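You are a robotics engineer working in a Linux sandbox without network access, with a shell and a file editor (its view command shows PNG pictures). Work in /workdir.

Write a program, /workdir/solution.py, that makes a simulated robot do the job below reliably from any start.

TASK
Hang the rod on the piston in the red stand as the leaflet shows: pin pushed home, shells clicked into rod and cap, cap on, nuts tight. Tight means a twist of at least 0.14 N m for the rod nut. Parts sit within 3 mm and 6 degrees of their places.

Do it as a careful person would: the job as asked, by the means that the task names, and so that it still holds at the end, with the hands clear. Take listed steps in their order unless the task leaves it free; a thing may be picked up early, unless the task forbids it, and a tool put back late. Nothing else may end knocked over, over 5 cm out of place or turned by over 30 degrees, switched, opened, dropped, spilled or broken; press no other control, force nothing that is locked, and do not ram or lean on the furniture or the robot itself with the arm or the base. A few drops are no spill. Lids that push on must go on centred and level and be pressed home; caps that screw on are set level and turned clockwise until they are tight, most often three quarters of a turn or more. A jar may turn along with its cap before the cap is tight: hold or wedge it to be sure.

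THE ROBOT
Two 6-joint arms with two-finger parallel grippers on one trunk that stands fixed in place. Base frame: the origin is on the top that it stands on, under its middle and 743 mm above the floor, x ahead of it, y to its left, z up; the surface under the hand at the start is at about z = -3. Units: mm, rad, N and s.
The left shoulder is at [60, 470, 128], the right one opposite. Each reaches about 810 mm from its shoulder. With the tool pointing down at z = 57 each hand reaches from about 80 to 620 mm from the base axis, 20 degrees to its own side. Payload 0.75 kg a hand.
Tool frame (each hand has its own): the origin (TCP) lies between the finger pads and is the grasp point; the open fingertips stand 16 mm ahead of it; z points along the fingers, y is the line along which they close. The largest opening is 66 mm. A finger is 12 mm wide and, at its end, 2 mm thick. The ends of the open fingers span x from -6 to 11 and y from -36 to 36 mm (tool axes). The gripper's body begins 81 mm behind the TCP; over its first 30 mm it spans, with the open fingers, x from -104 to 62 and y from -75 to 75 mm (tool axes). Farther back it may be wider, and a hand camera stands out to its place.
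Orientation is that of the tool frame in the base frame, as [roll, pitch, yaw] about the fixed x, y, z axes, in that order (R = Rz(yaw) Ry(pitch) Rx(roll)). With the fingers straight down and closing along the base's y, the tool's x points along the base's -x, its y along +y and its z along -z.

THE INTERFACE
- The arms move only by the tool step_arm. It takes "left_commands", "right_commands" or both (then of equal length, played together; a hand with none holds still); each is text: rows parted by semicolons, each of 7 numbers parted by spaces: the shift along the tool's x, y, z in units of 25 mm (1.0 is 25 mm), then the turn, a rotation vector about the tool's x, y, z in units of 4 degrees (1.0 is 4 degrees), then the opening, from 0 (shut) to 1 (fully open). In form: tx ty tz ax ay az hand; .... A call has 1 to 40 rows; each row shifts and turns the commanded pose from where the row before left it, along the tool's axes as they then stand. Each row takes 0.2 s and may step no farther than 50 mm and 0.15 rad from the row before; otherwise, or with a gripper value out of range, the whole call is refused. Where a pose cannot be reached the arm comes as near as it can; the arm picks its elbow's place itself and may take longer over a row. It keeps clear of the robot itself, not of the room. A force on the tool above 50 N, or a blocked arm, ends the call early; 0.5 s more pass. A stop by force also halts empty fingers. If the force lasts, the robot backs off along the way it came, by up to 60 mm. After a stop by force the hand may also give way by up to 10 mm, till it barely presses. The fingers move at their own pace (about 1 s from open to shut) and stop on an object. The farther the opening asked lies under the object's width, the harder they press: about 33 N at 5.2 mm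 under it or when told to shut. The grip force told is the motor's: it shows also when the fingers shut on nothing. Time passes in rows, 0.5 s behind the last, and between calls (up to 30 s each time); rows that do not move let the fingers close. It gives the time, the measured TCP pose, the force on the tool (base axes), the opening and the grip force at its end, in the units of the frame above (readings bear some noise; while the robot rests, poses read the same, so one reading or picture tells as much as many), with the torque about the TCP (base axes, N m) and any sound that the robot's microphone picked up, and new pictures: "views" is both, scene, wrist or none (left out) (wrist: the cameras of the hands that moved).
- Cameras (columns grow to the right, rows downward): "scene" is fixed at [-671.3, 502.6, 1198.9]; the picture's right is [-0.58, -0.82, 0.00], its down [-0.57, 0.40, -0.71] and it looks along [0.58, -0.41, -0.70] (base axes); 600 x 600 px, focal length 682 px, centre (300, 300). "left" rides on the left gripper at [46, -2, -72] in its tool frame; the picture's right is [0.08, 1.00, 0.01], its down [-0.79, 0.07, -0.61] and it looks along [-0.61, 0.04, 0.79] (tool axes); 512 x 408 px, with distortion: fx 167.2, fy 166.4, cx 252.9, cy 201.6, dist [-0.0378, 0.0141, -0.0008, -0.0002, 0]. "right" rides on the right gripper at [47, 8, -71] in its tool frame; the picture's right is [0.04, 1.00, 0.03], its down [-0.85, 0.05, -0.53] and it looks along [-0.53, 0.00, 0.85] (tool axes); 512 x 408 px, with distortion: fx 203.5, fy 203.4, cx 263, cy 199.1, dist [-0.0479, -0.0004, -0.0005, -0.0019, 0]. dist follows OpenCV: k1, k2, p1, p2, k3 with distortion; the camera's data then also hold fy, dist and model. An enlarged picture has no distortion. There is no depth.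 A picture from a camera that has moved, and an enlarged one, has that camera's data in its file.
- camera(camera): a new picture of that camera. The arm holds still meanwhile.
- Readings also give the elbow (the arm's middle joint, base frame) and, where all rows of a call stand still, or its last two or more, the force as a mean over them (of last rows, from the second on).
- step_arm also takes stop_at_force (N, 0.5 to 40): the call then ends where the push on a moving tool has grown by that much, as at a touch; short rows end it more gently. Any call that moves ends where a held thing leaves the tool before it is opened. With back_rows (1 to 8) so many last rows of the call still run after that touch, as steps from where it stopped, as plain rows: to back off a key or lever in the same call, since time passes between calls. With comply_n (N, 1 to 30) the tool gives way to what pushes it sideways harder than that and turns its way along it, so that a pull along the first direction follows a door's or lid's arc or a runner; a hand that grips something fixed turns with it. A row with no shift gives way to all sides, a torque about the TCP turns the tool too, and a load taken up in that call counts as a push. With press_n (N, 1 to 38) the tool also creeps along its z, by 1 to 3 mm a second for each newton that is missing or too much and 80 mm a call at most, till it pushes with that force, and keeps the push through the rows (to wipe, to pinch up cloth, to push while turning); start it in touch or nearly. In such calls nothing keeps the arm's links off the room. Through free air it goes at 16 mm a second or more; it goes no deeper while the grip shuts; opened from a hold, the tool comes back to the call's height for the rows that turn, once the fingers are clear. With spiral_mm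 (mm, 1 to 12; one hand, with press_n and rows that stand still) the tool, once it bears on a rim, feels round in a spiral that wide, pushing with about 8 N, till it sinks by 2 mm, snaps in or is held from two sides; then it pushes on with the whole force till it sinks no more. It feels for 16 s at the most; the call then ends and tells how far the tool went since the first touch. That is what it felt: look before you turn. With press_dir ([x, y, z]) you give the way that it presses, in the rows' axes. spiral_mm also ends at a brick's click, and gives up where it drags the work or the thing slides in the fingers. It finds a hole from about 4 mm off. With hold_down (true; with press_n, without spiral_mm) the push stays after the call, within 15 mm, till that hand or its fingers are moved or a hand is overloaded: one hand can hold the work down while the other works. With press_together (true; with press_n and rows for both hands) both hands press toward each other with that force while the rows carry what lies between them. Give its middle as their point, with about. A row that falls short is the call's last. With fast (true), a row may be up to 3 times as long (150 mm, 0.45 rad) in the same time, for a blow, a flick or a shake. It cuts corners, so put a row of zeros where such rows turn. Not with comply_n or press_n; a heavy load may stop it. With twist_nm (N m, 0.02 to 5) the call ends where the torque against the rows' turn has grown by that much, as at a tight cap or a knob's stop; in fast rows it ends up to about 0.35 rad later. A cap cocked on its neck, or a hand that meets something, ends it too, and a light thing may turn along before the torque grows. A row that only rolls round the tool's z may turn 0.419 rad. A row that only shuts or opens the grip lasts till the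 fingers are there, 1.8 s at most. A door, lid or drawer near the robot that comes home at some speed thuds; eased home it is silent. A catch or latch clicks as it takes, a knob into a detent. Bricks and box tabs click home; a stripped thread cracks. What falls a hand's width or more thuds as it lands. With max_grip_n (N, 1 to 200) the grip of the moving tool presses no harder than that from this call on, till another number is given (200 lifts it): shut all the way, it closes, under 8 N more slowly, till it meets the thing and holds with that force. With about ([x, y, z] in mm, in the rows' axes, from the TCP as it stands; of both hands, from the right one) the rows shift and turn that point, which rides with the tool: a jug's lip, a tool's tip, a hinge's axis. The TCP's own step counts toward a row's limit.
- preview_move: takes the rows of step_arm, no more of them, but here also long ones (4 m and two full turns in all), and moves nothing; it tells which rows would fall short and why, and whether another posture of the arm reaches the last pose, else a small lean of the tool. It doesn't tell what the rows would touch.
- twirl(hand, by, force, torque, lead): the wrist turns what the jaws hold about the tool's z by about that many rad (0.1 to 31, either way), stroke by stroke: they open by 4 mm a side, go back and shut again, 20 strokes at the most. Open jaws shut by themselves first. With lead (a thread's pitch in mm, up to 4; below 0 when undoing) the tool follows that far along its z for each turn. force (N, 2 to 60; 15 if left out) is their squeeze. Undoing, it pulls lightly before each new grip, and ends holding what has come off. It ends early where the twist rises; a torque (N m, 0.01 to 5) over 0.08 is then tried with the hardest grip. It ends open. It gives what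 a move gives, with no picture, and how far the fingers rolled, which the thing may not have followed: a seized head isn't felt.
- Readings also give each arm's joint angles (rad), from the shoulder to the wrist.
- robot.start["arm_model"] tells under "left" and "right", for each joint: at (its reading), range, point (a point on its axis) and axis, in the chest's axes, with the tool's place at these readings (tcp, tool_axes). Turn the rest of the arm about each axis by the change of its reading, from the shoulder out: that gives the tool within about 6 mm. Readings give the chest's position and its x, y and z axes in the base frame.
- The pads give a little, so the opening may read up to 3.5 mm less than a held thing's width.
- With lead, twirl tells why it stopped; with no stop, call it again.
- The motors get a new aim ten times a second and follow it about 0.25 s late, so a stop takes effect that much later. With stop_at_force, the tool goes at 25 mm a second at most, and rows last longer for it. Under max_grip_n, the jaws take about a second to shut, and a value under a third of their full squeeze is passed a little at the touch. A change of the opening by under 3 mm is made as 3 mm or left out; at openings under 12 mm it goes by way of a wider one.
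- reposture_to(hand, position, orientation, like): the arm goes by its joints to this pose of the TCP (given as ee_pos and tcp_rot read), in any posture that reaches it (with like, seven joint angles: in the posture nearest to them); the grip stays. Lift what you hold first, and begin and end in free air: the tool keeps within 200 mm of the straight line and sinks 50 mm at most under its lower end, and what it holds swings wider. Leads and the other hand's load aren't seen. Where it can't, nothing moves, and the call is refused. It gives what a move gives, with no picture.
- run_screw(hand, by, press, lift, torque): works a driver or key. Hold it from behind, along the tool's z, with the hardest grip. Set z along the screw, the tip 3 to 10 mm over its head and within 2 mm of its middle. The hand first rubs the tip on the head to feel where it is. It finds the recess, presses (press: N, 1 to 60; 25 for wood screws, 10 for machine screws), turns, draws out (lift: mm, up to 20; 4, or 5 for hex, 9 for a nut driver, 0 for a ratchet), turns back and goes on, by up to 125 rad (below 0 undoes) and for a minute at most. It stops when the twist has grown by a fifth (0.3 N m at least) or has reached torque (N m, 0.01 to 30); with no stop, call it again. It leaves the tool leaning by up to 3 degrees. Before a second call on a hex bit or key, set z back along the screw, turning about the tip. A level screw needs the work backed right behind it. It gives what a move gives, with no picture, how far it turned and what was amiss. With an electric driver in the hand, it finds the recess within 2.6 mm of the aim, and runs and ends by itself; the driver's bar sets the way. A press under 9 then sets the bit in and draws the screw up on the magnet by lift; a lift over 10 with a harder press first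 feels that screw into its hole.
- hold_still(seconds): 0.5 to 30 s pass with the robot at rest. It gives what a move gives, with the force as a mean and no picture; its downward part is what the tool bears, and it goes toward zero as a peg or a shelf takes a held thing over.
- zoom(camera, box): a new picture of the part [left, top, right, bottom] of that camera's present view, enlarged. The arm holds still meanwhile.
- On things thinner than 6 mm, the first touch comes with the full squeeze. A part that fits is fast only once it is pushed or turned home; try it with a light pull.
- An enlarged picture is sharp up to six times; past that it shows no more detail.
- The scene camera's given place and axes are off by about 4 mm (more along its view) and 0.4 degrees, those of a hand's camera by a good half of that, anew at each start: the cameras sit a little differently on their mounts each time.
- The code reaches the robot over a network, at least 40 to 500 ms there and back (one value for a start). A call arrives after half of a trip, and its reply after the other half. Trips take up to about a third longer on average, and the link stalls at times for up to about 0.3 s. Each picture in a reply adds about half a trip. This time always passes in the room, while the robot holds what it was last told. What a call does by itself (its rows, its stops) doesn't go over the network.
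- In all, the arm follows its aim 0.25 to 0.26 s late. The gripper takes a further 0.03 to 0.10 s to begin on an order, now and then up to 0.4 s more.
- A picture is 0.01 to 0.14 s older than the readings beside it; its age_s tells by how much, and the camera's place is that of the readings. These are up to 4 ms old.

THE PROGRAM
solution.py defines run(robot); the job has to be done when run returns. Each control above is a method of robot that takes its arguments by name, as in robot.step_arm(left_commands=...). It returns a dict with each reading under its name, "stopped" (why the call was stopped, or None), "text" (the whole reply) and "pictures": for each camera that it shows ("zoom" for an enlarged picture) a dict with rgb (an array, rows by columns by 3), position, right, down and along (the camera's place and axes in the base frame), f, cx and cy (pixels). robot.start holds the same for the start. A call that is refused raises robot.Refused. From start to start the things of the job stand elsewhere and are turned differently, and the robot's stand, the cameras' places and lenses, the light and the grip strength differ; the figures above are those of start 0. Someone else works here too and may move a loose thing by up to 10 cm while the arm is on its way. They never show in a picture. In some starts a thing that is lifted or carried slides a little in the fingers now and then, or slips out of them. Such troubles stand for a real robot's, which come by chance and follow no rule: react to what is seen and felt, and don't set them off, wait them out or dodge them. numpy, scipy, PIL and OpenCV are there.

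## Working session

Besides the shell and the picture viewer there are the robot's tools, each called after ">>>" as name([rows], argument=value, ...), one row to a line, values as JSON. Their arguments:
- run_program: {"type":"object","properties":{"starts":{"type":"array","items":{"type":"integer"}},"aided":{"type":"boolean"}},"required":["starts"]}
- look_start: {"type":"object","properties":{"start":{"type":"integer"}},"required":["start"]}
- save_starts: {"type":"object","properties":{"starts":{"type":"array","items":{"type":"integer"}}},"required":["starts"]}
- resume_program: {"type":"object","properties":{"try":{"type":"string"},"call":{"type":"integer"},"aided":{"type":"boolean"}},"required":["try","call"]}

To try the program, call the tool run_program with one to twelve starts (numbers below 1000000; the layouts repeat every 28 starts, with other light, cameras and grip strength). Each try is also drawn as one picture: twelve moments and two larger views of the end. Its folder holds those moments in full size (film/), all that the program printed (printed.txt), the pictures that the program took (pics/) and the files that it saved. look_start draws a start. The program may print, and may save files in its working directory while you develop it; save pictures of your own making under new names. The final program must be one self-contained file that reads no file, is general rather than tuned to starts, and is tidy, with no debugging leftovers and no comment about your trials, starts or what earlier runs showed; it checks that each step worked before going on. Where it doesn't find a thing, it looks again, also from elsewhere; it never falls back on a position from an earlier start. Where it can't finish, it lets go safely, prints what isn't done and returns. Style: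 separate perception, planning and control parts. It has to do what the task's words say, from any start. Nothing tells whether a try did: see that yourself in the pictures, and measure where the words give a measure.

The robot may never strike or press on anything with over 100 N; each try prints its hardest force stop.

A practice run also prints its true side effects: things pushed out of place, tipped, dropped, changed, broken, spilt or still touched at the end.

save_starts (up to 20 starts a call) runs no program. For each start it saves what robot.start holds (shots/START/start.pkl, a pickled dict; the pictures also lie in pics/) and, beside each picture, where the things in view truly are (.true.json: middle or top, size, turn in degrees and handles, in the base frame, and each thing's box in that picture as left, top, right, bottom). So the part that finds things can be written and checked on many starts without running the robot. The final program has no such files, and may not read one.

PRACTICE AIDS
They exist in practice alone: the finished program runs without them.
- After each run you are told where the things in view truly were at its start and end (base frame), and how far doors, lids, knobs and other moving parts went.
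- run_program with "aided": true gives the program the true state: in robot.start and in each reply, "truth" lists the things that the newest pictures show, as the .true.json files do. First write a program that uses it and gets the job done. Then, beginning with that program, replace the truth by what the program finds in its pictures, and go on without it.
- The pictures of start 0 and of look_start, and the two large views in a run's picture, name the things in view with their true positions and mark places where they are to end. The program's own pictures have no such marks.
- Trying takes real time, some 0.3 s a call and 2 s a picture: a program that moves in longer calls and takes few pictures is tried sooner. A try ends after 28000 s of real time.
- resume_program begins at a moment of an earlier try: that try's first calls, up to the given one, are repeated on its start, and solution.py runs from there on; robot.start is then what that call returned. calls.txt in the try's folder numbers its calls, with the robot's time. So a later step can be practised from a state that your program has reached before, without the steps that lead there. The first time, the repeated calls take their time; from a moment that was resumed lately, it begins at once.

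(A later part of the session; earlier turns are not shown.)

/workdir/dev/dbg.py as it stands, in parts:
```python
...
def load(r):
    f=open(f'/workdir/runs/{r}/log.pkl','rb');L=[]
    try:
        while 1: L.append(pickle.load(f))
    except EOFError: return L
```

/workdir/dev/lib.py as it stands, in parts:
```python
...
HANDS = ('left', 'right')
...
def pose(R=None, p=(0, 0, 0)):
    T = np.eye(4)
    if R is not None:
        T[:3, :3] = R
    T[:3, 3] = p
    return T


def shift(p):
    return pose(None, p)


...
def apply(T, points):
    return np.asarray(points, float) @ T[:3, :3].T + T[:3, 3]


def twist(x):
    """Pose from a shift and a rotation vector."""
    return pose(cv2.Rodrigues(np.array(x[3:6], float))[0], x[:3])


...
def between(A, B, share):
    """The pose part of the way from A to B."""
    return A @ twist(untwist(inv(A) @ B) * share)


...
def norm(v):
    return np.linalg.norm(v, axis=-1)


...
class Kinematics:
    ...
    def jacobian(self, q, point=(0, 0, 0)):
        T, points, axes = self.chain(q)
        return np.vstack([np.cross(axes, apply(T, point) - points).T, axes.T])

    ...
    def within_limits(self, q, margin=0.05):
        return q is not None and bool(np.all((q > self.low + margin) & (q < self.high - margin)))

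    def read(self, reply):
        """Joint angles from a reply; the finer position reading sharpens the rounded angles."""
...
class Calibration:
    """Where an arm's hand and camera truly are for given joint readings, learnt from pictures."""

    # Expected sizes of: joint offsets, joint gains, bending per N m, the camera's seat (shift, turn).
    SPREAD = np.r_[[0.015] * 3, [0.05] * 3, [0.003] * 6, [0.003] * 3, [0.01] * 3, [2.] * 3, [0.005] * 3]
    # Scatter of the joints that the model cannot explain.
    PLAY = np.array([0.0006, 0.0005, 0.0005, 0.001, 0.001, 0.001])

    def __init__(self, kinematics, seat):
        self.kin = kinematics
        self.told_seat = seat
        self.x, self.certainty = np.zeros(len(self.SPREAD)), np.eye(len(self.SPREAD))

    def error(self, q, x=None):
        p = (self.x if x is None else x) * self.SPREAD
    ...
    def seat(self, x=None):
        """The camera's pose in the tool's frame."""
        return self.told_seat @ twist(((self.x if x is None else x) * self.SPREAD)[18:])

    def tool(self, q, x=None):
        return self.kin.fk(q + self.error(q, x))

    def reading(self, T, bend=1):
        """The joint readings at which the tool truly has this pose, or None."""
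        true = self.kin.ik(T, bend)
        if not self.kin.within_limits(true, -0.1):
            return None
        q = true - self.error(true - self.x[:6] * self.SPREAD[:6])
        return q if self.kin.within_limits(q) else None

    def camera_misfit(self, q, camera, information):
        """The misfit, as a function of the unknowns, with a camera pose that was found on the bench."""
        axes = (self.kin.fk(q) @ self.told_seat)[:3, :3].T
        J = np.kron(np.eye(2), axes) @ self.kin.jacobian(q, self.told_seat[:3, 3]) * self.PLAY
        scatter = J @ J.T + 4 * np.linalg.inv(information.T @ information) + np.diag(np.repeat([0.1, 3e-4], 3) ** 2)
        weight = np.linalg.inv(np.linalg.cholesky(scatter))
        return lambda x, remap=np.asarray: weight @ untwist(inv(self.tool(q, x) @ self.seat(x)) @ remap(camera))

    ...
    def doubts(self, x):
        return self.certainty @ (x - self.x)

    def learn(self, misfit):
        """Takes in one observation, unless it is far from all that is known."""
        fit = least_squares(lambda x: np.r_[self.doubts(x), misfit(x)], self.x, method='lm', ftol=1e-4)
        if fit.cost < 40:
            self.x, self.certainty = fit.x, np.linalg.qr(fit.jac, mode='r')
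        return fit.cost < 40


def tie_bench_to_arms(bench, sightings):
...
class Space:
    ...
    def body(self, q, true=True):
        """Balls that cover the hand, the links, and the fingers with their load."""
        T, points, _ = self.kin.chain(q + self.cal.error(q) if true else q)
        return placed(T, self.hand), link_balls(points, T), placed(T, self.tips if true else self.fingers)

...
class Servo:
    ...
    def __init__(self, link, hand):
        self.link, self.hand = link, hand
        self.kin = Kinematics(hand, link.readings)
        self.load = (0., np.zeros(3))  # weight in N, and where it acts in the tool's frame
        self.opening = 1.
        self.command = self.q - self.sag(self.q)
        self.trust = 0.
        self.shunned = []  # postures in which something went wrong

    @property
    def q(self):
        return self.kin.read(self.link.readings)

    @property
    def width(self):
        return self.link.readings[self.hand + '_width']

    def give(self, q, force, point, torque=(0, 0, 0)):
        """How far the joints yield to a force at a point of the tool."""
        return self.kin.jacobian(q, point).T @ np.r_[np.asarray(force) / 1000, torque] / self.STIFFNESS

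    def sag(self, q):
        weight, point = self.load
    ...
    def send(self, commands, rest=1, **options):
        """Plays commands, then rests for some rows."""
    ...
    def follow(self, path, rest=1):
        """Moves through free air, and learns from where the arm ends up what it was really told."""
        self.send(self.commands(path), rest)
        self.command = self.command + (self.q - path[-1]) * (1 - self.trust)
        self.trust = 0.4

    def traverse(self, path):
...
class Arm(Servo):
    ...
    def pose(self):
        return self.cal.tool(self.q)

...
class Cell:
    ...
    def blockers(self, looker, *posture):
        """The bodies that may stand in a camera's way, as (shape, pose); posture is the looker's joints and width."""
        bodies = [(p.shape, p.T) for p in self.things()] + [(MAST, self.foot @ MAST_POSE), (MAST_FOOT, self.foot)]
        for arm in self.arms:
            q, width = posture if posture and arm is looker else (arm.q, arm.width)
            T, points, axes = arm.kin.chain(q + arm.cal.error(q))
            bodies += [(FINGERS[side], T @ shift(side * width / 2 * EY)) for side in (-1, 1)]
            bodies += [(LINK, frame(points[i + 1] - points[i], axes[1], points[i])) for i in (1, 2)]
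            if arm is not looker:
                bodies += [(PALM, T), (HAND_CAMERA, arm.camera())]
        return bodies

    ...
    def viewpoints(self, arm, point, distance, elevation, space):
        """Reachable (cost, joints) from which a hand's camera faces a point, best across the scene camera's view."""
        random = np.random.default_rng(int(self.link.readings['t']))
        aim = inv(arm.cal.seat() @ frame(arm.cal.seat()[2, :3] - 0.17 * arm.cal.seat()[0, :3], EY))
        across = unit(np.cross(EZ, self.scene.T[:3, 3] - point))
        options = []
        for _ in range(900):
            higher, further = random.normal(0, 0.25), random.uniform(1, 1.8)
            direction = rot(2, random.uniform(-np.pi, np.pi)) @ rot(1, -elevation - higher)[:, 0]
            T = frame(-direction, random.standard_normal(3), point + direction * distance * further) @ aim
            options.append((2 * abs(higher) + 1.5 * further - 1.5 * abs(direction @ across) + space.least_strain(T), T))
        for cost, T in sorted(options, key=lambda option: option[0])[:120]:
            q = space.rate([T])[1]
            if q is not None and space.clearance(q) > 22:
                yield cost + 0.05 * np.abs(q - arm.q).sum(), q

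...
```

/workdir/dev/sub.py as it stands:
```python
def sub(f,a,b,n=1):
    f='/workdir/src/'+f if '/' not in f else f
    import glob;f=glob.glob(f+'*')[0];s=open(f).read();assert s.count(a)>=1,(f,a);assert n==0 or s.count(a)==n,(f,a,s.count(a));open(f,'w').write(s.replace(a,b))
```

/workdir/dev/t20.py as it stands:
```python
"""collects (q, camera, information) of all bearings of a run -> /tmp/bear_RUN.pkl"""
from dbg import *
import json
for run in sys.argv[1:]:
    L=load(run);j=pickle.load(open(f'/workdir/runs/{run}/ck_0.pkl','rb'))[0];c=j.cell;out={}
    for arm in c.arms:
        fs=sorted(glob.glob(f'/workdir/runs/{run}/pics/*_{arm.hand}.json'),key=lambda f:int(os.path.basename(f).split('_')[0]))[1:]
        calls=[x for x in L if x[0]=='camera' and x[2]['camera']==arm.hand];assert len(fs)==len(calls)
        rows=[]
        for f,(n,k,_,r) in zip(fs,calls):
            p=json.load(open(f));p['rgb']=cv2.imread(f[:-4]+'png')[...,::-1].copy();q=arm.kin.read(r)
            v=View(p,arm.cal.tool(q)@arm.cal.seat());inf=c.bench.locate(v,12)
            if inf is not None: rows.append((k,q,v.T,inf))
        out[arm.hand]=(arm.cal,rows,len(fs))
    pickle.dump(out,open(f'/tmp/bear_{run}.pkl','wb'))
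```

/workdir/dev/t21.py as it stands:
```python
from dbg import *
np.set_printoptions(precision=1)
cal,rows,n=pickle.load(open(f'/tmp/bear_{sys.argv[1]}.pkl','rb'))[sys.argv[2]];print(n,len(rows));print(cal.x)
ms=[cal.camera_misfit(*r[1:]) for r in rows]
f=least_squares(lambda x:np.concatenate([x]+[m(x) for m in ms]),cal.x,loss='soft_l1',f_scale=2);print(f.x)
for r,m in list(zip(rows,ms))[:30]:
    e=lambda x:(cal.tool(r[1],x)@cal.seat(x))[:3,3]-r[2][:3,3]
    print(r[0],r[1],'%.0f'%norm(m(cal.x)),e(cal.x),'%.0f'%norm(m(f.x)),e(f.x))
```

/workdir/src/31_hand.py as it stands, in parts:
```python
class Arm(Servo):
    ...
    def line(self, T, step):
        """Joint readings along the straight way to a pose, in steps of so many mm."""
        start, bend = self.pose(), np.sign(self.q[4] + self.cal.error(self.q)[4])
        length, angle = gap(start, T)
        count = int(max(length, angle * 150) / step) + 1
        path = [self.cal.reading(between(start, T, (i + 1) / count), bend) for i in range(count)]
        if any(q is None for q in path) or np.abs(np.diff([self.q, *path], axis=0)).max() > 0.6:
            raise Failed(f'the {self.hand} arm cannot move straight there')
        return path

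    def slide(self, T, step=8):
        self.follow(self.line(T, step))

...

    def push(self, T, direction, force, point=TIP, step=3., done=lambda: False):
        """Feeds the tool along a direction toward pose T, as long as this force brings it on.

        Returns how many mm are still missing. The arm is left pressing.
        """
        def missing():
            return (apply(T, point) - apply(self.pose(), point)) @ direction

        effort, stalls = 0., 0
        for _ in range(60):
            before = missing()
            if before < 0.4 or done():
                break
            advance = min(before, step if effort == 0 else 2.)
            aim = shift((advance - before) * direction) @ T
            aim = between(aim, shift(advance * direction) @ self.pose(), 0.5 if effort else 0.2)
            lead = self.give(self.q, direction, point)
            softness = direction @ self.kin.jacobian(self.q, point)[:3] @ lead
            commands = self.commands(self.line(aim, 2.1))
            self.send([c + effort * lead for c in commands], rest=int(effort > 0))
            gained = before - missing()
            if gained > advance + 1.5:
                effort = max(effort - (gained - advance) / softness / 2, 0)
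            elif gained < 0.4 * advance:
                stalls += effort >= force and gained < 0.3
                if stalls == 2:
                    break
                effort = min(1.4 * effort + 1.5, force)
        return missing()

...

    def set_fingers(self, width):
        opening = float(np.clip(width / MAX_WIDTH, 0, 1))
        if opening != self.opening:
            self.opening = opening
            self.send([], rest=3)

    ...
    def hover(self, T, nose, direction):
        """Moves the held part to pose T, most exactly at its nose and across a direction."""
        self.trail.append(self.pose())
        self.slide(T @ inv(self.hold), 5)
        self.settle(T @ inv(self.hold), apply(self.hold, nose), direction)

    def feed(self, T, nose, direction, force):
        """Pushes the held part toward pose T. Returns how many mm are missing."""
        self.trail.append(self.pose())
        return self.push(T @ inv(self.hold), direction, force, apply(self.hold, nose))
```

```bash
cd /workdir/dev; python3 - <<'E'
s=open('t20.py').read()
s=s.replace("    for arm in c.arms:","    for a,b in zip(L,L[1:]): b[3].update({**a[3],**b[3]})\n    for arm in c.arms:")
open('t20.py','w').write(s)
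E
OMP_NUM_THREADS=1 python3 t20.py 030_start36 030_start10 030_start15 030_start28; python3 t21.py 030_start36 left
```

```text
36 36
[-0.4  0.5  0.8 -0.1 -0.5 -0.7  0.8  0.2  0.9  0.3  0.   0.  -0.   0.1 -1.3 -0.8 -0.5  0.  -0.5  0.9 -0.7 -0.4  0.8  0.4]
[-0.4  0.3  1.6 -0.1 -0.6 -0.7 -1.1 -1.8 -0.4 -0.   0.1 -0.1 -0.   0.2 -1.3 -0.2  0.  -0.2 -0.5  0.9 -0.8 -0.6  1.   0.5]
12 [-0.3 -0.2  1.4 -0.   2.   0. ] 9 [ 0.2  0.2 -1.2] 12 [-0.1  0.8 -1.9]
20 [-0.6 -0.   1.2 -0.3  2.   0.1] 5 [ 2.  -0.7 -0.9] 8 [ 2.4  0.7 -1.5]
22 [-1.3  0.1  1.   0.   1.9  0. ] 7 [ 1.6 -0.2  1.3] 9 [3.9 1.3 0.8]
24 [-1.2  0.1  1.1  0.4  1.8 -1.7] 4 [ 2.  -0.3  0.6] 8 [ 3.6  1.3 -0.1]
26 [-0.4  0.   1.2 -0.4  1.7  1.7] 7 [ 1.  -0.5 -2.5] 8 [ 1.1  1.1 -3.3]
29 [-1.  -0.3  1.6  0.   1.5 -2.3] 7 [ 2.1 -0.1  0.8] 10 [ 3.5  0.9 -0.1]
31 [-1.3 -0.3  1.5  0.2  2.1  0.7] 6 [2.2 0.2 0.7] 10 [ 3.6  1.  -0.1]
33 [-1.4 -0.4  1.6 -0.   2.1 -0.3] 8 [2.1 0.4 1.7] 11 [3.5 0.6 0.9]
60 [-1.8 -0.   1.7  0.6  1.4 -1.2] 13 [-0.2 -1.6  4. ] 11 [ 3.1 -1.1  3.7]
69 [-1.1 -0.1  2.2 -0.   1.1  1.7] 11 [-1.8 -1.  -1.2] 7 [-0.2  0.3 -0.9]
87 [-0.6  0.1  1.8 -0.8  1.1 -0.7] 10 [-1.1 -1.  -2.5] 8 [-0.7  0.7 -2.7]
110 [-1.8  0.   1.9  1.   1.1 -0.9] 13 [-1.9 -2.2  2.8] 9 [ 1.3 -1.2  2.6]
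182 [-1.  -0.6  2.6  0.2  1.1 -1. ] 9 [-1.1 -0.4 -0.1] 5 [-0.5 -0.2  0. ]
198 [-1.5  0.2  2.4 -0.1 -0.5 -1.4] 21 [-5.7 -0.1 -0.2] 9 [-2.6  0.3  0.7]
214 [-1.5  0.2  2.4 -0.1 -0.5 -1.4] 21 [-5.1  0.  -0.3] 9 [-2.   0.4  0.6]
252 [-1.5  0.2  2.4 -0.1 -0.5 -1.4] 21 [-5.5  0.5 -0.3] 9 [-2.3  0.8  0.7]
296 [-0.9  0.3  1.7  0.1  0.9 -0.2] 12 [-1.6 -1.7 -1.9] 6 [-0.5  0.3 -1.2]
310 [-0.9  0.1  1.9  0.1  0.7 -0.3] 12 [-1.8 -1.4 -1.7] 6 [-0.7  0.5 -1.3]
323 [-1.6  0.2  2.4  2.6  0.7  2.1] 18 [-4.8 -0.7 -0.4] 6 [-1.4 -0.2  0.1]
369 [-1.7  0.2  2.3 -1.5 -0.5 -0.2] 17 [-4.9 -0.7  0.8] 7 [-0.9 -0.5  1.7]
400 [-1.6  0.2  2.1  1.   0.6 -2.4] 13 [-3.4 -1.5  1.2] 6 [-0.1 -0.8  1.9]
416 [-1.1  0.8  0.8  0.   1.5 -2. ] 10 [-1.9 -2.3 -0.7] 4 [ 1.  -0.2  0.5]
428 [-1.3  0.4  1.1  0.   1.7  0.3] 10 [-0.1 -1.7  1.5] 10 [2.9 0.2 1.6]
504 [-0.8  0.4  2.  -2.2  0.6  0.3] 18 [-3.7 -1.7 -2.7] 11 [-2.4  0.2 -2.3]
577 [-1.   0.7  1.5  0.5 -0.7  0.3] 12 [-4.6 -3.6 -3.6] 4 [-2.  -0.7 -2.2]
597 [-1.3  0.4  0.9  0.   1.8  0.4] 9 [ 0.4 -1.5  1. ] 10 [3.4 0.4 1.1]
650 [-1.1  0.5  1.4 -0.   1.3 -0.4] 11 [-1.6 -1.9 -1. ] 3 [ 0.3  0.2 -0.3]
669 [-1.3  0.3  1.2  0.   1.6 -0.7] 7 [ 0.2 -1.1  1.3] 9 [2.8 0.5 1.3]
703 [-1.3  0.3  1.2  0.   1.7  0.4] 8 [-0.1 -1.7  1.1] 8 [2.6 0.2 1. ]
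731 [-1.3  0.2  1.2  0.   1.7 -1.7] 9 [-0.1 -1.4  1.1] 10 [2.7 0.1 1.1]
```

```bash
cd /workdir/dev; cat > t21.py <<'E'
from dbg import *
np.set_printoptions(precision=1)
for run in sys.argv[1:]:
  for hand in HANDS:
    cal,rows,n=pickle.load(open(f'/tmp/bear_{run}.pkl','rb'))[hand]
    ms=[cal.camera_misfit(*r[1:]) for r in rows];out=[]
    for sp in ([0]*7,[10,10,10,0,0,0,0],[10,10,10,.01,.01,0,0],[10,10,10,.01,.01,0,.02]):
        def rm(x):
            g=x[24:]*sp;s=cal.kin.shoulder
            return lambda T:shift(s)@twist(g)@pose(T[:3,:3],(T[:3,3]-s)*(1+g[6]))
        f=least_squares(lambda x:np.concatenate([x]+[m(x[:24],rm(x)) for m in ms]),np.r_[cal.x,np.zeros(7)],method='lm',ftol=1e-3)
        E=np.array([(cal.tool(r[1],f.x[:24])@cal.seat(f.x[:24]))[:3,3]-rm(f.x)(r[2])[:3,3] for r in rows])
        out.append('%.1f/%.1fmm'%(np.sqrt(2*f.cost/len(rows)/6),np.sqrt((E**2).sum(1).mean())))
        if sp[0] and not sp[3] or sp[6]: out.append(str(f.x[24:]*sp*[1,1,1,1e3,1e3,1e3,1e3]).replace('  ',' '))
    print(run,hand,len(rows),*out)
E
OMP_NUM_THREADS=1 python3 t21.py 030_start36 030_start10 030_start15 030_start28
```

```text
030_start36 left 36 3.3/2.6mm 3.3/2.6mm [ 1.  0.1 -0.5 0.  0.  0.  0. ] 0.6/0.5mm 0.6/0.5mm [-2.5 -0.9 -0.6 0.6 15.5 0.  1.7]
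030_start36 right 27 0.5/0.3mm 0.5/0.3mm [-0. -0.2 -0.  0.  0.  0.  0. ] 0.5/0.3mm 0.5/0.3mm [-0.1 -0.5 -0.2 -1.5 0.4 0.  0.9]
030_start10 left 26 2.6/2.0mm 2.5/1.9mm [-1.1 0.9 -0.3 0.  0.  0.  0. ] 0.6/0.6mm 0.6/0.6mm [ 1.1  0.8  0.2  3.7 -10.6  0.  -1.3]
030_start10 right 27 1.2/1.0mm 1.0/0.7mm [-0.3 -0.4 -1.5 0.  0.  0.  0. ] 0.7/0.6mm 0.7/0.6mm [ 0.1 0. -1.  6.6 -3.6 0. -0.3]
030_start15 left 31 1.1/0.9mm 0.9/0.7mm [-0.4 -0.7 -1.2 0.  0.  0.  0. ] 0.5/0.4mm 0.5/0.4mm [ 0.3 0.2 -1.  1.8 -3.5 0.  0.8]
030_start15 right 40 0.9/0.6mm 0.9/0.6mm [-0.2 -0.2 -0.3 0.  0.  0.  0. ] 0.5/0.5mm 0.5/0.5mm [ 0.1 -0.6 -0.4 0.1 -3.3 0.  1.1]
030_start28 left 22 1.0/1.2mm 0.8/1.1mm [-0.8 1.  0.1 0.  0.  0.  0. ] 0.6/1.0mm 0.6/1.0mm [-0.4 0.5 0.5 -5.3 -4.1 0. -1.3]
030_start28 right 21 0.8/0.6mm 0.7/0.5mm [-0.4 -0.6 0.3 0.  0.  0.  0. ] 0.5/0.4mm 0.5/0.4mm [-0. -0.7 0.7 0.4 -2.3 0. -0.9]
```

```bash
cd /workdir
cat dev/tl.py; grep -E "push|CHECKPOINT" runs/030_start36/out.txt | sed -n '/CHECKPOINT 2/,/CHECKPOINT 4/p' | cut -c1-120
```

```text
"""tl.py RUN ck l|r from to : tip path in the bore's frame, with force"""
from dbg import *
r,ck,h,a,b=sys.argv[1:6];c=pickle.load(open(f'/workdir/runs/{r}/ck_{ck}.pkl','rb'))[0].cell;arm=c.arms[h=='r'];B=inv(c.kit.bore());o=[]
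for n,i,k,x in load(r):
    if int(a)<=i<=int(b) and n=='step_arm' and arm.hand+'_commands' in k:
        p=apply(B@arm.cal.tool(arm.kin.read(x)),TIP);F=B[:3,:3]@x[arm.hand+'_wrist_force'];o.append('%.1f,%.1f,%.1f|%.0f,%.0f,%.0f'%(*p,*F))
print(*o)
[179 392s c86] CHECKPOINT 2 call 179
[192 416s c89] push left 2 missing -0.35 err [ 0.91 0.13 -0.19] deg 0.29 F [1.1, 0.2, 1.1]
[246 510s c96] push left 16 missing 7.16 err [-7.13 0.61 -0.83] deg 0.45 F [-13.1, 6.8, 3.2]
[288 575s c102] push left 17 missing 7.31 err [-7.32 0.05 -0.76] deg 0.41 F [-11.3, 6.2, 1.7]
[304 607s c105] push left 4 missing 0.39 err [ 0.33 -1.52 0.39] deg 0.44 F [-2.2, 2.6, -0.3]
[318 629s c108] push left 1 missing 0.25 err [-0.1 1.36 -0.12] deg 0.36 F [-3.5, 3.9, 1.0]
[359 698s c112] push left 19 missing 2.96 err [-2.99 -0.46 -0.46] deg 0.26 F [-11.5, 4.8, -3.5]
[362 703s c112] CHECKPOINT 3 call 362
[392 769s c113] push left 20 missing 3.65 err [-3.74 -1.27 -0.07] deg 0.75 F [-9.5, 2.6, 2.5]
[411 804s c115] push left 8 missing 3.29 err [-3.4 -1.77 0.52] deg 0.88 F [-9.8, -1.2, -3.9]
[413 808s c115] DONE pin pushed home
[413 808s c115] CHECKPOINT 4 call 413
```

```bash
cd /workdir/dev; python3 tl.py 030_start36 3 l 340 413; echo; grep -E "push|CHECKPOINT" ../runs/030_start10/out.txt | sed -n '/CHECKPOINT 2/,/CHECKPOINT 4/p' | cut -c1-120;  python3 tl.py 030_start10 3 l 205 255
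```

```text
-66.1,2.1,-0.6|-1,-6,-6 -64.3,2.5,-0.7|-1,-3,-6 -63.4,2.1,-0.7|-2,1,1 -61.8,2.1,-0.7|-2,4,2 -60.3,2.4,-1.1|-3,-1,-5 -59.6,2.1,-0.9|-3,-1,-6 -57.0,2.3,-0.8|-3,-2,-7 -56.0,2.4,-0.7|-4,1,0 -54.9,2.8,-0.7|-3,-6,-7 -53.7,3.0,-0.5|-4,3,-1 -53.7,3.0,-0.5|-3,4,-0 -47.0,3.4,-0.3|-5,0,-2 -43.4,3.4,-0.4|-6,2,-0 -40.8,3.1,-0.5|-5,1,-1 -38.4,3.0,-0.8|-6,3,1 -38.3,2.7,-0.8|-7,4,-0 -38.0,2.3,-0.9|-8,-0,-4 -38.1,2.1,-0.9|-12,2,-5 -38.0,2.1,-0.8|-12,4,-3 -38.3,2.4,-0.6|1,1,-1 -38.4,2.6,-0.9|-0,1,-1 -51.2,31.1,16.0|1,-3,-4 -52.1,30.8,15.9|0,-4,-3 -151.9,-3.9,174.1|2,-1,-3 -81.2,4.8,1.7|-1,0,2 -76.0,-9.0,-6.7|-1,3,2 -75.7,-5.9,-7.5|-1,-5,-3 -76.0,-6.9,-7.4|0,5,1 -73.4,-7.7,-7.4|-2,-4,-1 -73.0,-8.4,-7.7|-2,-4,-1 -72.6,-8.9,-7.6|-3,-5,-3 -70.4,-8.5,-7.0|-5,-5,-4 -68.3,-8.2,-6.9|-4,-5,-3 -66.2,-8.0,-6.9|-4,-5,-3 -63.9,-7.8,-6.7|-3,-4,-4 -61.2,-6.9,-7.3|-2,3,1 -57.8,-6.2,-7.8|-4,-5,-3 -54.3,-4.4,-8.6|-4,-0,0 -50.5,-5.1,-8.2|-4,4,2 -48.1,-6.2,-7.6|-4,-0,2 -45.8,-6.8,-7.9|-4,-0,-4 -43.5,-6.6,-7.7|-4,-2,-3 -40.5,-6.1,-7.6|-3,-2,-4 -39.0,-6.0,-8.3|-4,-0,1 -39.0,-6.5,-8.4|-5,1,1 -38.8,-6.9,-8.9|-7,-2,-3 -38.9,-7.8,-7.8|-11,-4,-4 -39.0,-8.1,-7.8|-10,2,3 -38.9,-7.0,-8.7|-1,1,-1 -60.2,11.9,10.6|2,-5,-3 -60.9,11.0,10.7|-1,-0,1 -125.7,-61.1,138.9|-1,-1,-3 -47.1,3.0,3.5|-0,-0,3 -42.7,-4.3,-9.4|-1,5,2 -42.6,-3.6,-9.2|-0,-0,-4 -41.6,-3.5,-9.0|-0,-2,-4 -38.5,-4.2,-8.5|-1,4,1 -36.5,-4.6,-8.7|-1,2,1 -36.5,-5.1,-8.6|-1,1,2 -36.3,-5.5,-8.4|-3,2,1 -36.3,-5.8,-8.5|-5,3,0 -36.3,-5.3,-9.0|-8,2,-0 -36.1,-5.5,-8.9|-12,-0,2 -36.0,-5.6,-8.2|-10,-2,-4 -36.5,-5.8,-7.7|-1,0,-1 -58.0,9.2,14.8|1,-5,-3

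[169 373s c82] CHECKPOINT 2 call 169
[181 395s c84] push left 2 missing 0.11 err [1.11 0.75 0.23] deg 0.60 F [3.2, -3.6, -1.7]
[218 454s c87] push left 15 missing -2.35 err [2.22 1.31 1.42] deg 1.67 F [-7.2, -4.9, -4.2]
[221 460s c87] CHECKPOINT 3 call 221
[253 514s c88] push right 15 missing 1.05 err [-1.03 -0.21 1.54] deg 0.56 F [-8.4, -1.6, 0.5]
[255 517s c88] DONE pin pushed home
[255 517s c88] CHECKPOINT 4 call 255
-64.9,-4.0,-2.6|-4,-5,-6 -65.0,-3.1,-2.3|-2,2,-5 -64.0,-3.2,-1.9|-1,-2,-0 -63.8,-3.1,-2.3|-2,-1,0 -61.7,-3.6,-1.9|-3,-1,0 -61.1,-3.3,-1.9|-5,-6,-5 -56.6,-3.5,-1.4|-7,-5,-4 -53.7,-3.7,-1.1|-7,-5,-5 -49.7,-3.9,-1.3|-7,-4,-6 -47.4,-4.0,-1.4|-6,-4,-5 -45.3,-4.1,-1.6|-8,-5,-5 -44.3,-3.9,-1.6|-7,-4,-6 -44.3,-3.8,-1.6|-9,-4,-6 -35.9,-3.6,-0.5|-8,-4,-4 -36.4,-3.5,-1.3|-2,-2,-4 -36.6,-4.2,0.5|-1,-1,-1 -44.1,27.0,18.4|-0,-3,-4 -4.9,5.3,215.8|-2,1,-4 202.8,424.8,321.4|0,-1,-3
```

```bash
cd /workdir/dev; python3 tl.py 030_start10 3 r 236 254; for s in 15 28; do grep -E "push|CHECKPOINT" ../runs/030_start$s/out.txt | sed -n '/CHECKPOINT 3/,/CHECKPOINT 4/p' | cut -c1-100; done; python3 tl.py 030_start15 3 r 272 292;python3 tl.py 030_start15 3 l 272 292
```

```text
-66.1,6.8,-5.3|0,-3,4 -68.0,7.5,-4.9|0,6,-4 -65.5,6.3,-3.6|1,3,-5 -62.6,6.6,-3.1|-2,-3,1 -62.8,6.0,-4.7|-1,-4,1 -62.8,6.0,-5.2|-3,-4,-1 -61.9,5.9,-4.7|-4,-3,1 -61.9,6.4,-4.3|-4,-4,0 -61.5,7.0,-3.0|-6,-1,-0 -51.6,5.0,-3.4|-7,-4,2 -46.4,5.7,-2.5|-8,-5,2 -42.4,5.8,-2.4|-7,-4,2 -39.1,5.6,-2.5|-7,-4,2 -35.5,5.8,-2.5|-7,-4,2 -33.2,6.6,-2.0|-7,-4,1 -33.1,7.2,-1.5|-5,2,2 -32.9,7.1,-1.6|-8,1,3 -32.9,6.7,-2.4|-9,-1,1 -33.6,4.8,-4.0|0,-0,-2
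[259 460s c95] CHECKPOINT 3 call 259
[288 509s c96] push right 13 missing 18.77 err [-18.7 1.89 1.79] deg 0.56 F [-10.1, -1.7, 1.0]
[315 553s c97] push right 14 missing 1.53 err [-1.51 0.54 0.53] deg 0.29 F [-10.9, 1.7, 0.8]
[317 556s c97] DONE pin pushed home
[317 556s c97] CHECKPOINT 4 call 317
[334 543s c99] CHECKPOINT 3 call 334
[354 574s c100] push right 9 missing 33.63 err [-33.63 0.44 1.58] deg 0.51 F [-8.8, -3.3, 2.6]
[373 606s c101] push right 8 missing 32.72 err [-32.72 0.46 1.1 ] deg 0.33 F [-9.9, 0.6, 0.1]
[398 644s c103] push right 9 missing 32.07 err [-32.07 0.23 0.37] deg 0.63 F [-9.1, -0.7, 0.9]
[427 689s c104] push right 15 missing 18.13 err [-18.11 1.8 2.22] deg 1.16 F [-10.9, 5.6, -2.3]
[459 731s c105] push right 16 missing 1.88 err [-1.86 1.02 1.3 ] deg 0.83 F [-9.9, 4.6, -3.1]
[461 734s c105] DONE pin pushed home
[461 734s c105] CHECKPOINT 4 call 461
-70.4,6.0,-6.8|-0,6,-2 -70.2,5.4,-7.2|1,2,-4 -70.4,5.6,-7.2|1,-0,-4 -70.5,5.8,-6.7|-1,-1,-5 -68.5,7.6,-5.2|-2,5,-4 -67.0,7.2,-5.7|-3,5,-4 -67.1,7.6,-5.6|-3,5,-4 -66.8,7.7,-5.3|-4,5,-3 -66.3,7.7,-5.3|-4,3,-3 -66.1,7.7,-5.2|-8,5,-4 -62.8,6.9,-4.3|-9,5,-5 -58.1,6.4,-5.1|-8,-0,-0 -54.0,6.6,-4.2|-10,6,-4 -51.3,7.0,-3.3|-9,5,-3 -51.2,6.4,-5.1|-10,1,-1 -51.3,6.8,-4.6|-11,4,-4 -51.1,7.3,-4.4|-10,-2,1 -50.3,7.4,-4.2|0,-0,-1 -74.1,-10.1,16.1|-0,5,-3 -74.2,-9.8,16.4|-1,2,-1
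146.1,500.9,317.6|1,-2,1
```

```bash
cd /workdir/dev; cat sub.py; grep -n "cal.error\|\.error(" ../src/*.py | cut -c1-140; cat > /tmp/p.py <<'E'
from sub import sub
sub('21','''    # Expected sizes of: joint offsets, joint gains, bending per N m, the camera's seat (shift, turn).
    SPREAD = np.r_[[0.015] * 3, [0.05] * 3, [0.003] * 6, [0.003] * 3, [0.01] * 3, [2.] * 3, [0.005] * 3]
''','''    SPREAD = np.r_[[0.015] * 3, [0.05] * 3,  # expected sizes of the joints' offsets,
                   [0.003] * 6,  # of their errors in gain,
                   [0.003] * 3, [0.01] * 3,  # of their bending per N m,
                   [2.] * 3, [0.005] * 3,  # of the camera's shift and turn on the hand,
                   [1.] * 3, 0.007, 0.007]  # and of the arm's shift and tilt on the bench
''')
sub('21','''        self.x, self.certainty = np.zeros(len(self.SPREAD)), np.eye(len(self.SPREAD))
''','''        self.x, self.certainty = np.zeros(len(self.SPREAD)), np.eye(len(self.SPREAD))
        self.mount = np.eye(4)
''')
sub('21','''self.SPREAD)[18:])

    def tool(self, q, x=None):
        return self.kin.fk(q + self.error(q, x))

    def reading(self, T, bend=1):
        """The joint readings at which the tool truly has this pose, or None."""
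        true = self.kin.ik(T, bend)
''','''self.SPREAD)[18:24])

    def mounting(self, x):
        """How the whole arm is displaced."""
        foot = shift(self.kin.shoulder * [1, 1, 0])
        return foot @ twist(np.r_[(x * self.SPREAD)[24:], 0]) @ inv(foot)

    def tool(self, q, x=None):
        return (self.mount if x is None else self.mounting(x)) @ self.kin.fk(q + self.error(q, x))

    def chain(self, q):
        """The tool's true pose, and a true point on each joint's axis."""
        T, points, _ = self.kin.chain(q + self.error(q))
        return self.mount @ T, apply(self.mount, points)

    def reading(self, T, bend=1, margin=0.06):
        """The joint readings at which the tool truly has this pose, or None."""
        true = self.kin.ik(inv(self.mount) @ T, bend)
''')
sub('21',"return q if self.kin.within_limits(q) else None","return q if self.kin.within_limits(q, margin) else None")
sub('21','''        """Takes in one observation, unless it is far from all that is known."""''','''        """Takes in one observation. One that is far from all that is known only raises doubts."""''')
sub('21','''np.linalg.qr(fit.jac, mode='r')
        return fit.cost < 40''','''np.linalg.qr(fit.jac, mode='r')
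            self.mount = self.mounting(self.x)
        else:
            self.certainty = np.linalg.qr(np.vstack([self.certainty, np.eye(len(self.x))]), mode='r') / np.sqrt(2)''')
sub('22',"T, points, _ = self.kin.chain(q + self.cal.error(q) if true else q)","T, points = self.cal.chain(q) if true else self.kin.chain(q)[:2]")
sub('32','''T, points, axes = arm.kin.chain(q + arm.cal.error(q))''','''T, points = arm.cal.chain(q)''')
sub('32',"points[i], axes[1], points[i]))","points[i], rot(2, q[0])[:, 1], points[i]))")
sub('32',"yield cost + 0.05 * np.abs(q - arm.q).sum(), q","yield cost + 0.05 * np.abs(q - arm.q).sum() + (q[4] * arm.q[4] < 0), q")
sub('30','''        self.trust = 0.
        self.shunned''','''        self.trust = 0.
        self.effort = 0.  # N with which the arm is pushing
        self.shunned''')
sub('30',"        self.trust = 0.4\n","        self.trust, self.effort = 0.5, 0.\n")
sub('31',"(i + 1) / count), bend) for","(i + 1) / count), bend, 0.01) for")
s=open('../src/31_hand.py').read()
a=s.index('    def push(');b=s.index('    def set_fingers')
s=s[:a]+'''    def push(self, T, direction, force, point=TIP, guided=False, done=lambda: False):
        """Feeds the tool along a direction toward pose T, as long as this force brings it on.

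        It steers for its line, unless it is guided by what it pushes. Returns how many mm are
        still missing. The arm is left pressing.
        """
        def error():
            return apply(T, point) - apply(self.pose(), point)

        stalls, steer = 0, np.zeros(3)
        for _ in range(70):
            missing = error() @ direction
            if missing < 0.4 or stalls == 2 or done():
                break
            advance = min(missing, 2. if self.effort else 3.)
            aim = shift((advance - missing) * direction) @ T
            if guided and self.effort:
                aim = between(aim, shift(advance * direction) @ self.pose(), 0.4)
            else:
                steer = np.clip(0.9 * steer + 0.35 * (error() - missing * direction), -2, 2)
            lead = self.give(self.q, direction, point)
            softness = direction @ self.kin.jacobian(self.q, point)[:3] @ lead
            commands = self.commands(self.line(shift(steer) @ aim, 2.1))
            self.send([command + self.effort * lead for command in commands], rest=int(self.effort > 0))
            gained = missing - error() @ direction
            if gained > advance + 1.5:
                self.effort = max(self.effort - (gained - advance) / softness / 2, 0)
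            elif gained < 0.4 * advance:
                stalls += self.effort >= force and gained < 0.3
                self.effort = min(self.effort + min(0.4 * self.effort + 1.5, max(missing, 5) / softness), force)
        return error() @ direction

    def relax(self):
        """Stops pressing."""
        self.effort = 0.
        self.send(np.linspace(self.command, self.q - self.sag(self.q), 4)[1:])

'''+s[b:]
s=s.replace('''    def feed(self, T, nose, direction, force):''','''    def feed(self, T, nose, direction, force, guided=False):''').replace("direction, force, apply(self.hold, nose))","direction, force, apply(self.hold, nose), guided)")
s=s.replace('''        self.trail.append(self.pose())
        self.slide(T @ inv(self.hold), 5)''','''        self.trail = self.trail or [self.pose()]
        if gap(self.pose() @ self.hold, T)[0] > 2:
            self.slide(T @ inv(self.hold), 5)''')
open('../src/31_hand.py','w').write(s)
sub('30','''    @property
    def width(self):''','''    @property
    def force(self):
        return norm(self.link.readings[self.hand + '_wrist_force'])

    @property
    def width(self):''')
E
PYTHONPATH=. python3 /tmp/p.py; sed -n '/^class Shape/,$p' ../src/11_shapes.py | head -50
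```

```text
def sub(f,a,b,n=1):
    f='/workdir/src/'+f if '/' not in f else f
    import glob;f=glob.glob(f+'*')[0];s=open(f).read();assert s.count(a)>=1,(f,a);assert n==0 or s.count(a)==n,(f,a,s.count(a));open(f,'w').write(s.replace(a,b))
../src/21_calibration.py:23:        return self.kin.fk(q + self.error(q, x))
../src/21_calibration.py:30:        q = true - self.error(true - self.x[:6] * self.SPREAD[:6])
../src/22_space.py:96:        T, points, _ = self.kin.chain(q + self.cal.error(q) if true else q)
../src/31_hand.py:20:        start, bend = self.pose(), np.sign(self.q[4] + self.cal.error(self.q)[4])
../src/31_hand.py:40:            J = self.kin.jacobian(self.q + self.cal.error(self.q), point)[:3]
../src/32_cell.py:86:            T, points, axes = arm.kin.chain(q + arm.cal.error(q))
class Shape:
    """Solids that make up one body."""

    def __init__(self, *solids, size=1.):
        self.solids, self.size = solids, size
        self.edges = np.concatenate([s.edges for s in solids])
        self.edges[:, 0] *= size
        self.crease = np.sum(self.edges[:, 2] * self.edges[:, 3], axis=1) < 0.8
        self.boxes = size * np.array([[s.edges[:, 0].min(0), s.edges[:, 0].max(0)] for s in solids])
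        self.low, self.high = self.boxes[:, 0].min(0), self.boxes[:, 1].max(0)
        self.corners = corners(self.low, self.high)
        self.middle = (self.low + self.high) / 2

    def blocks(self, points, eye):
        return np.any([s.blocks(points / self.size, eye / self.size) for s in self.solids], axis=0)

    def facing(self, eye):
        """The creases that are turned toward the eye, and the outline that it sees."""
        facing = np.einsum('nij,nj->ni', self.edges[:, 2:], eye - self.edges[:, 0]) > 0
        return self.edges[np.where(self.crease, facing.any(1), facing[:, 0] != facing[:, 1])]

    def seen(self, view, T, most=400):
        """The edge points and their directions that a view shows of this body at pose T."""
        eye = apply(inv(T), view.T[:3, 3])
        edges = self.facing(eye)
        edges = edges[view.holds(view.project(apply(T, edges[:, 0])), 3)]
        edges = edges[::len(edges) // (2 * most) + 1]
        edges = edges[~self.blocks(edges[:, 0], eye)]
        edges = edges[~view.hidden(apply(T, edges[:, 0]), self)]
        return edges[:, 0], edges[:, 1]
```

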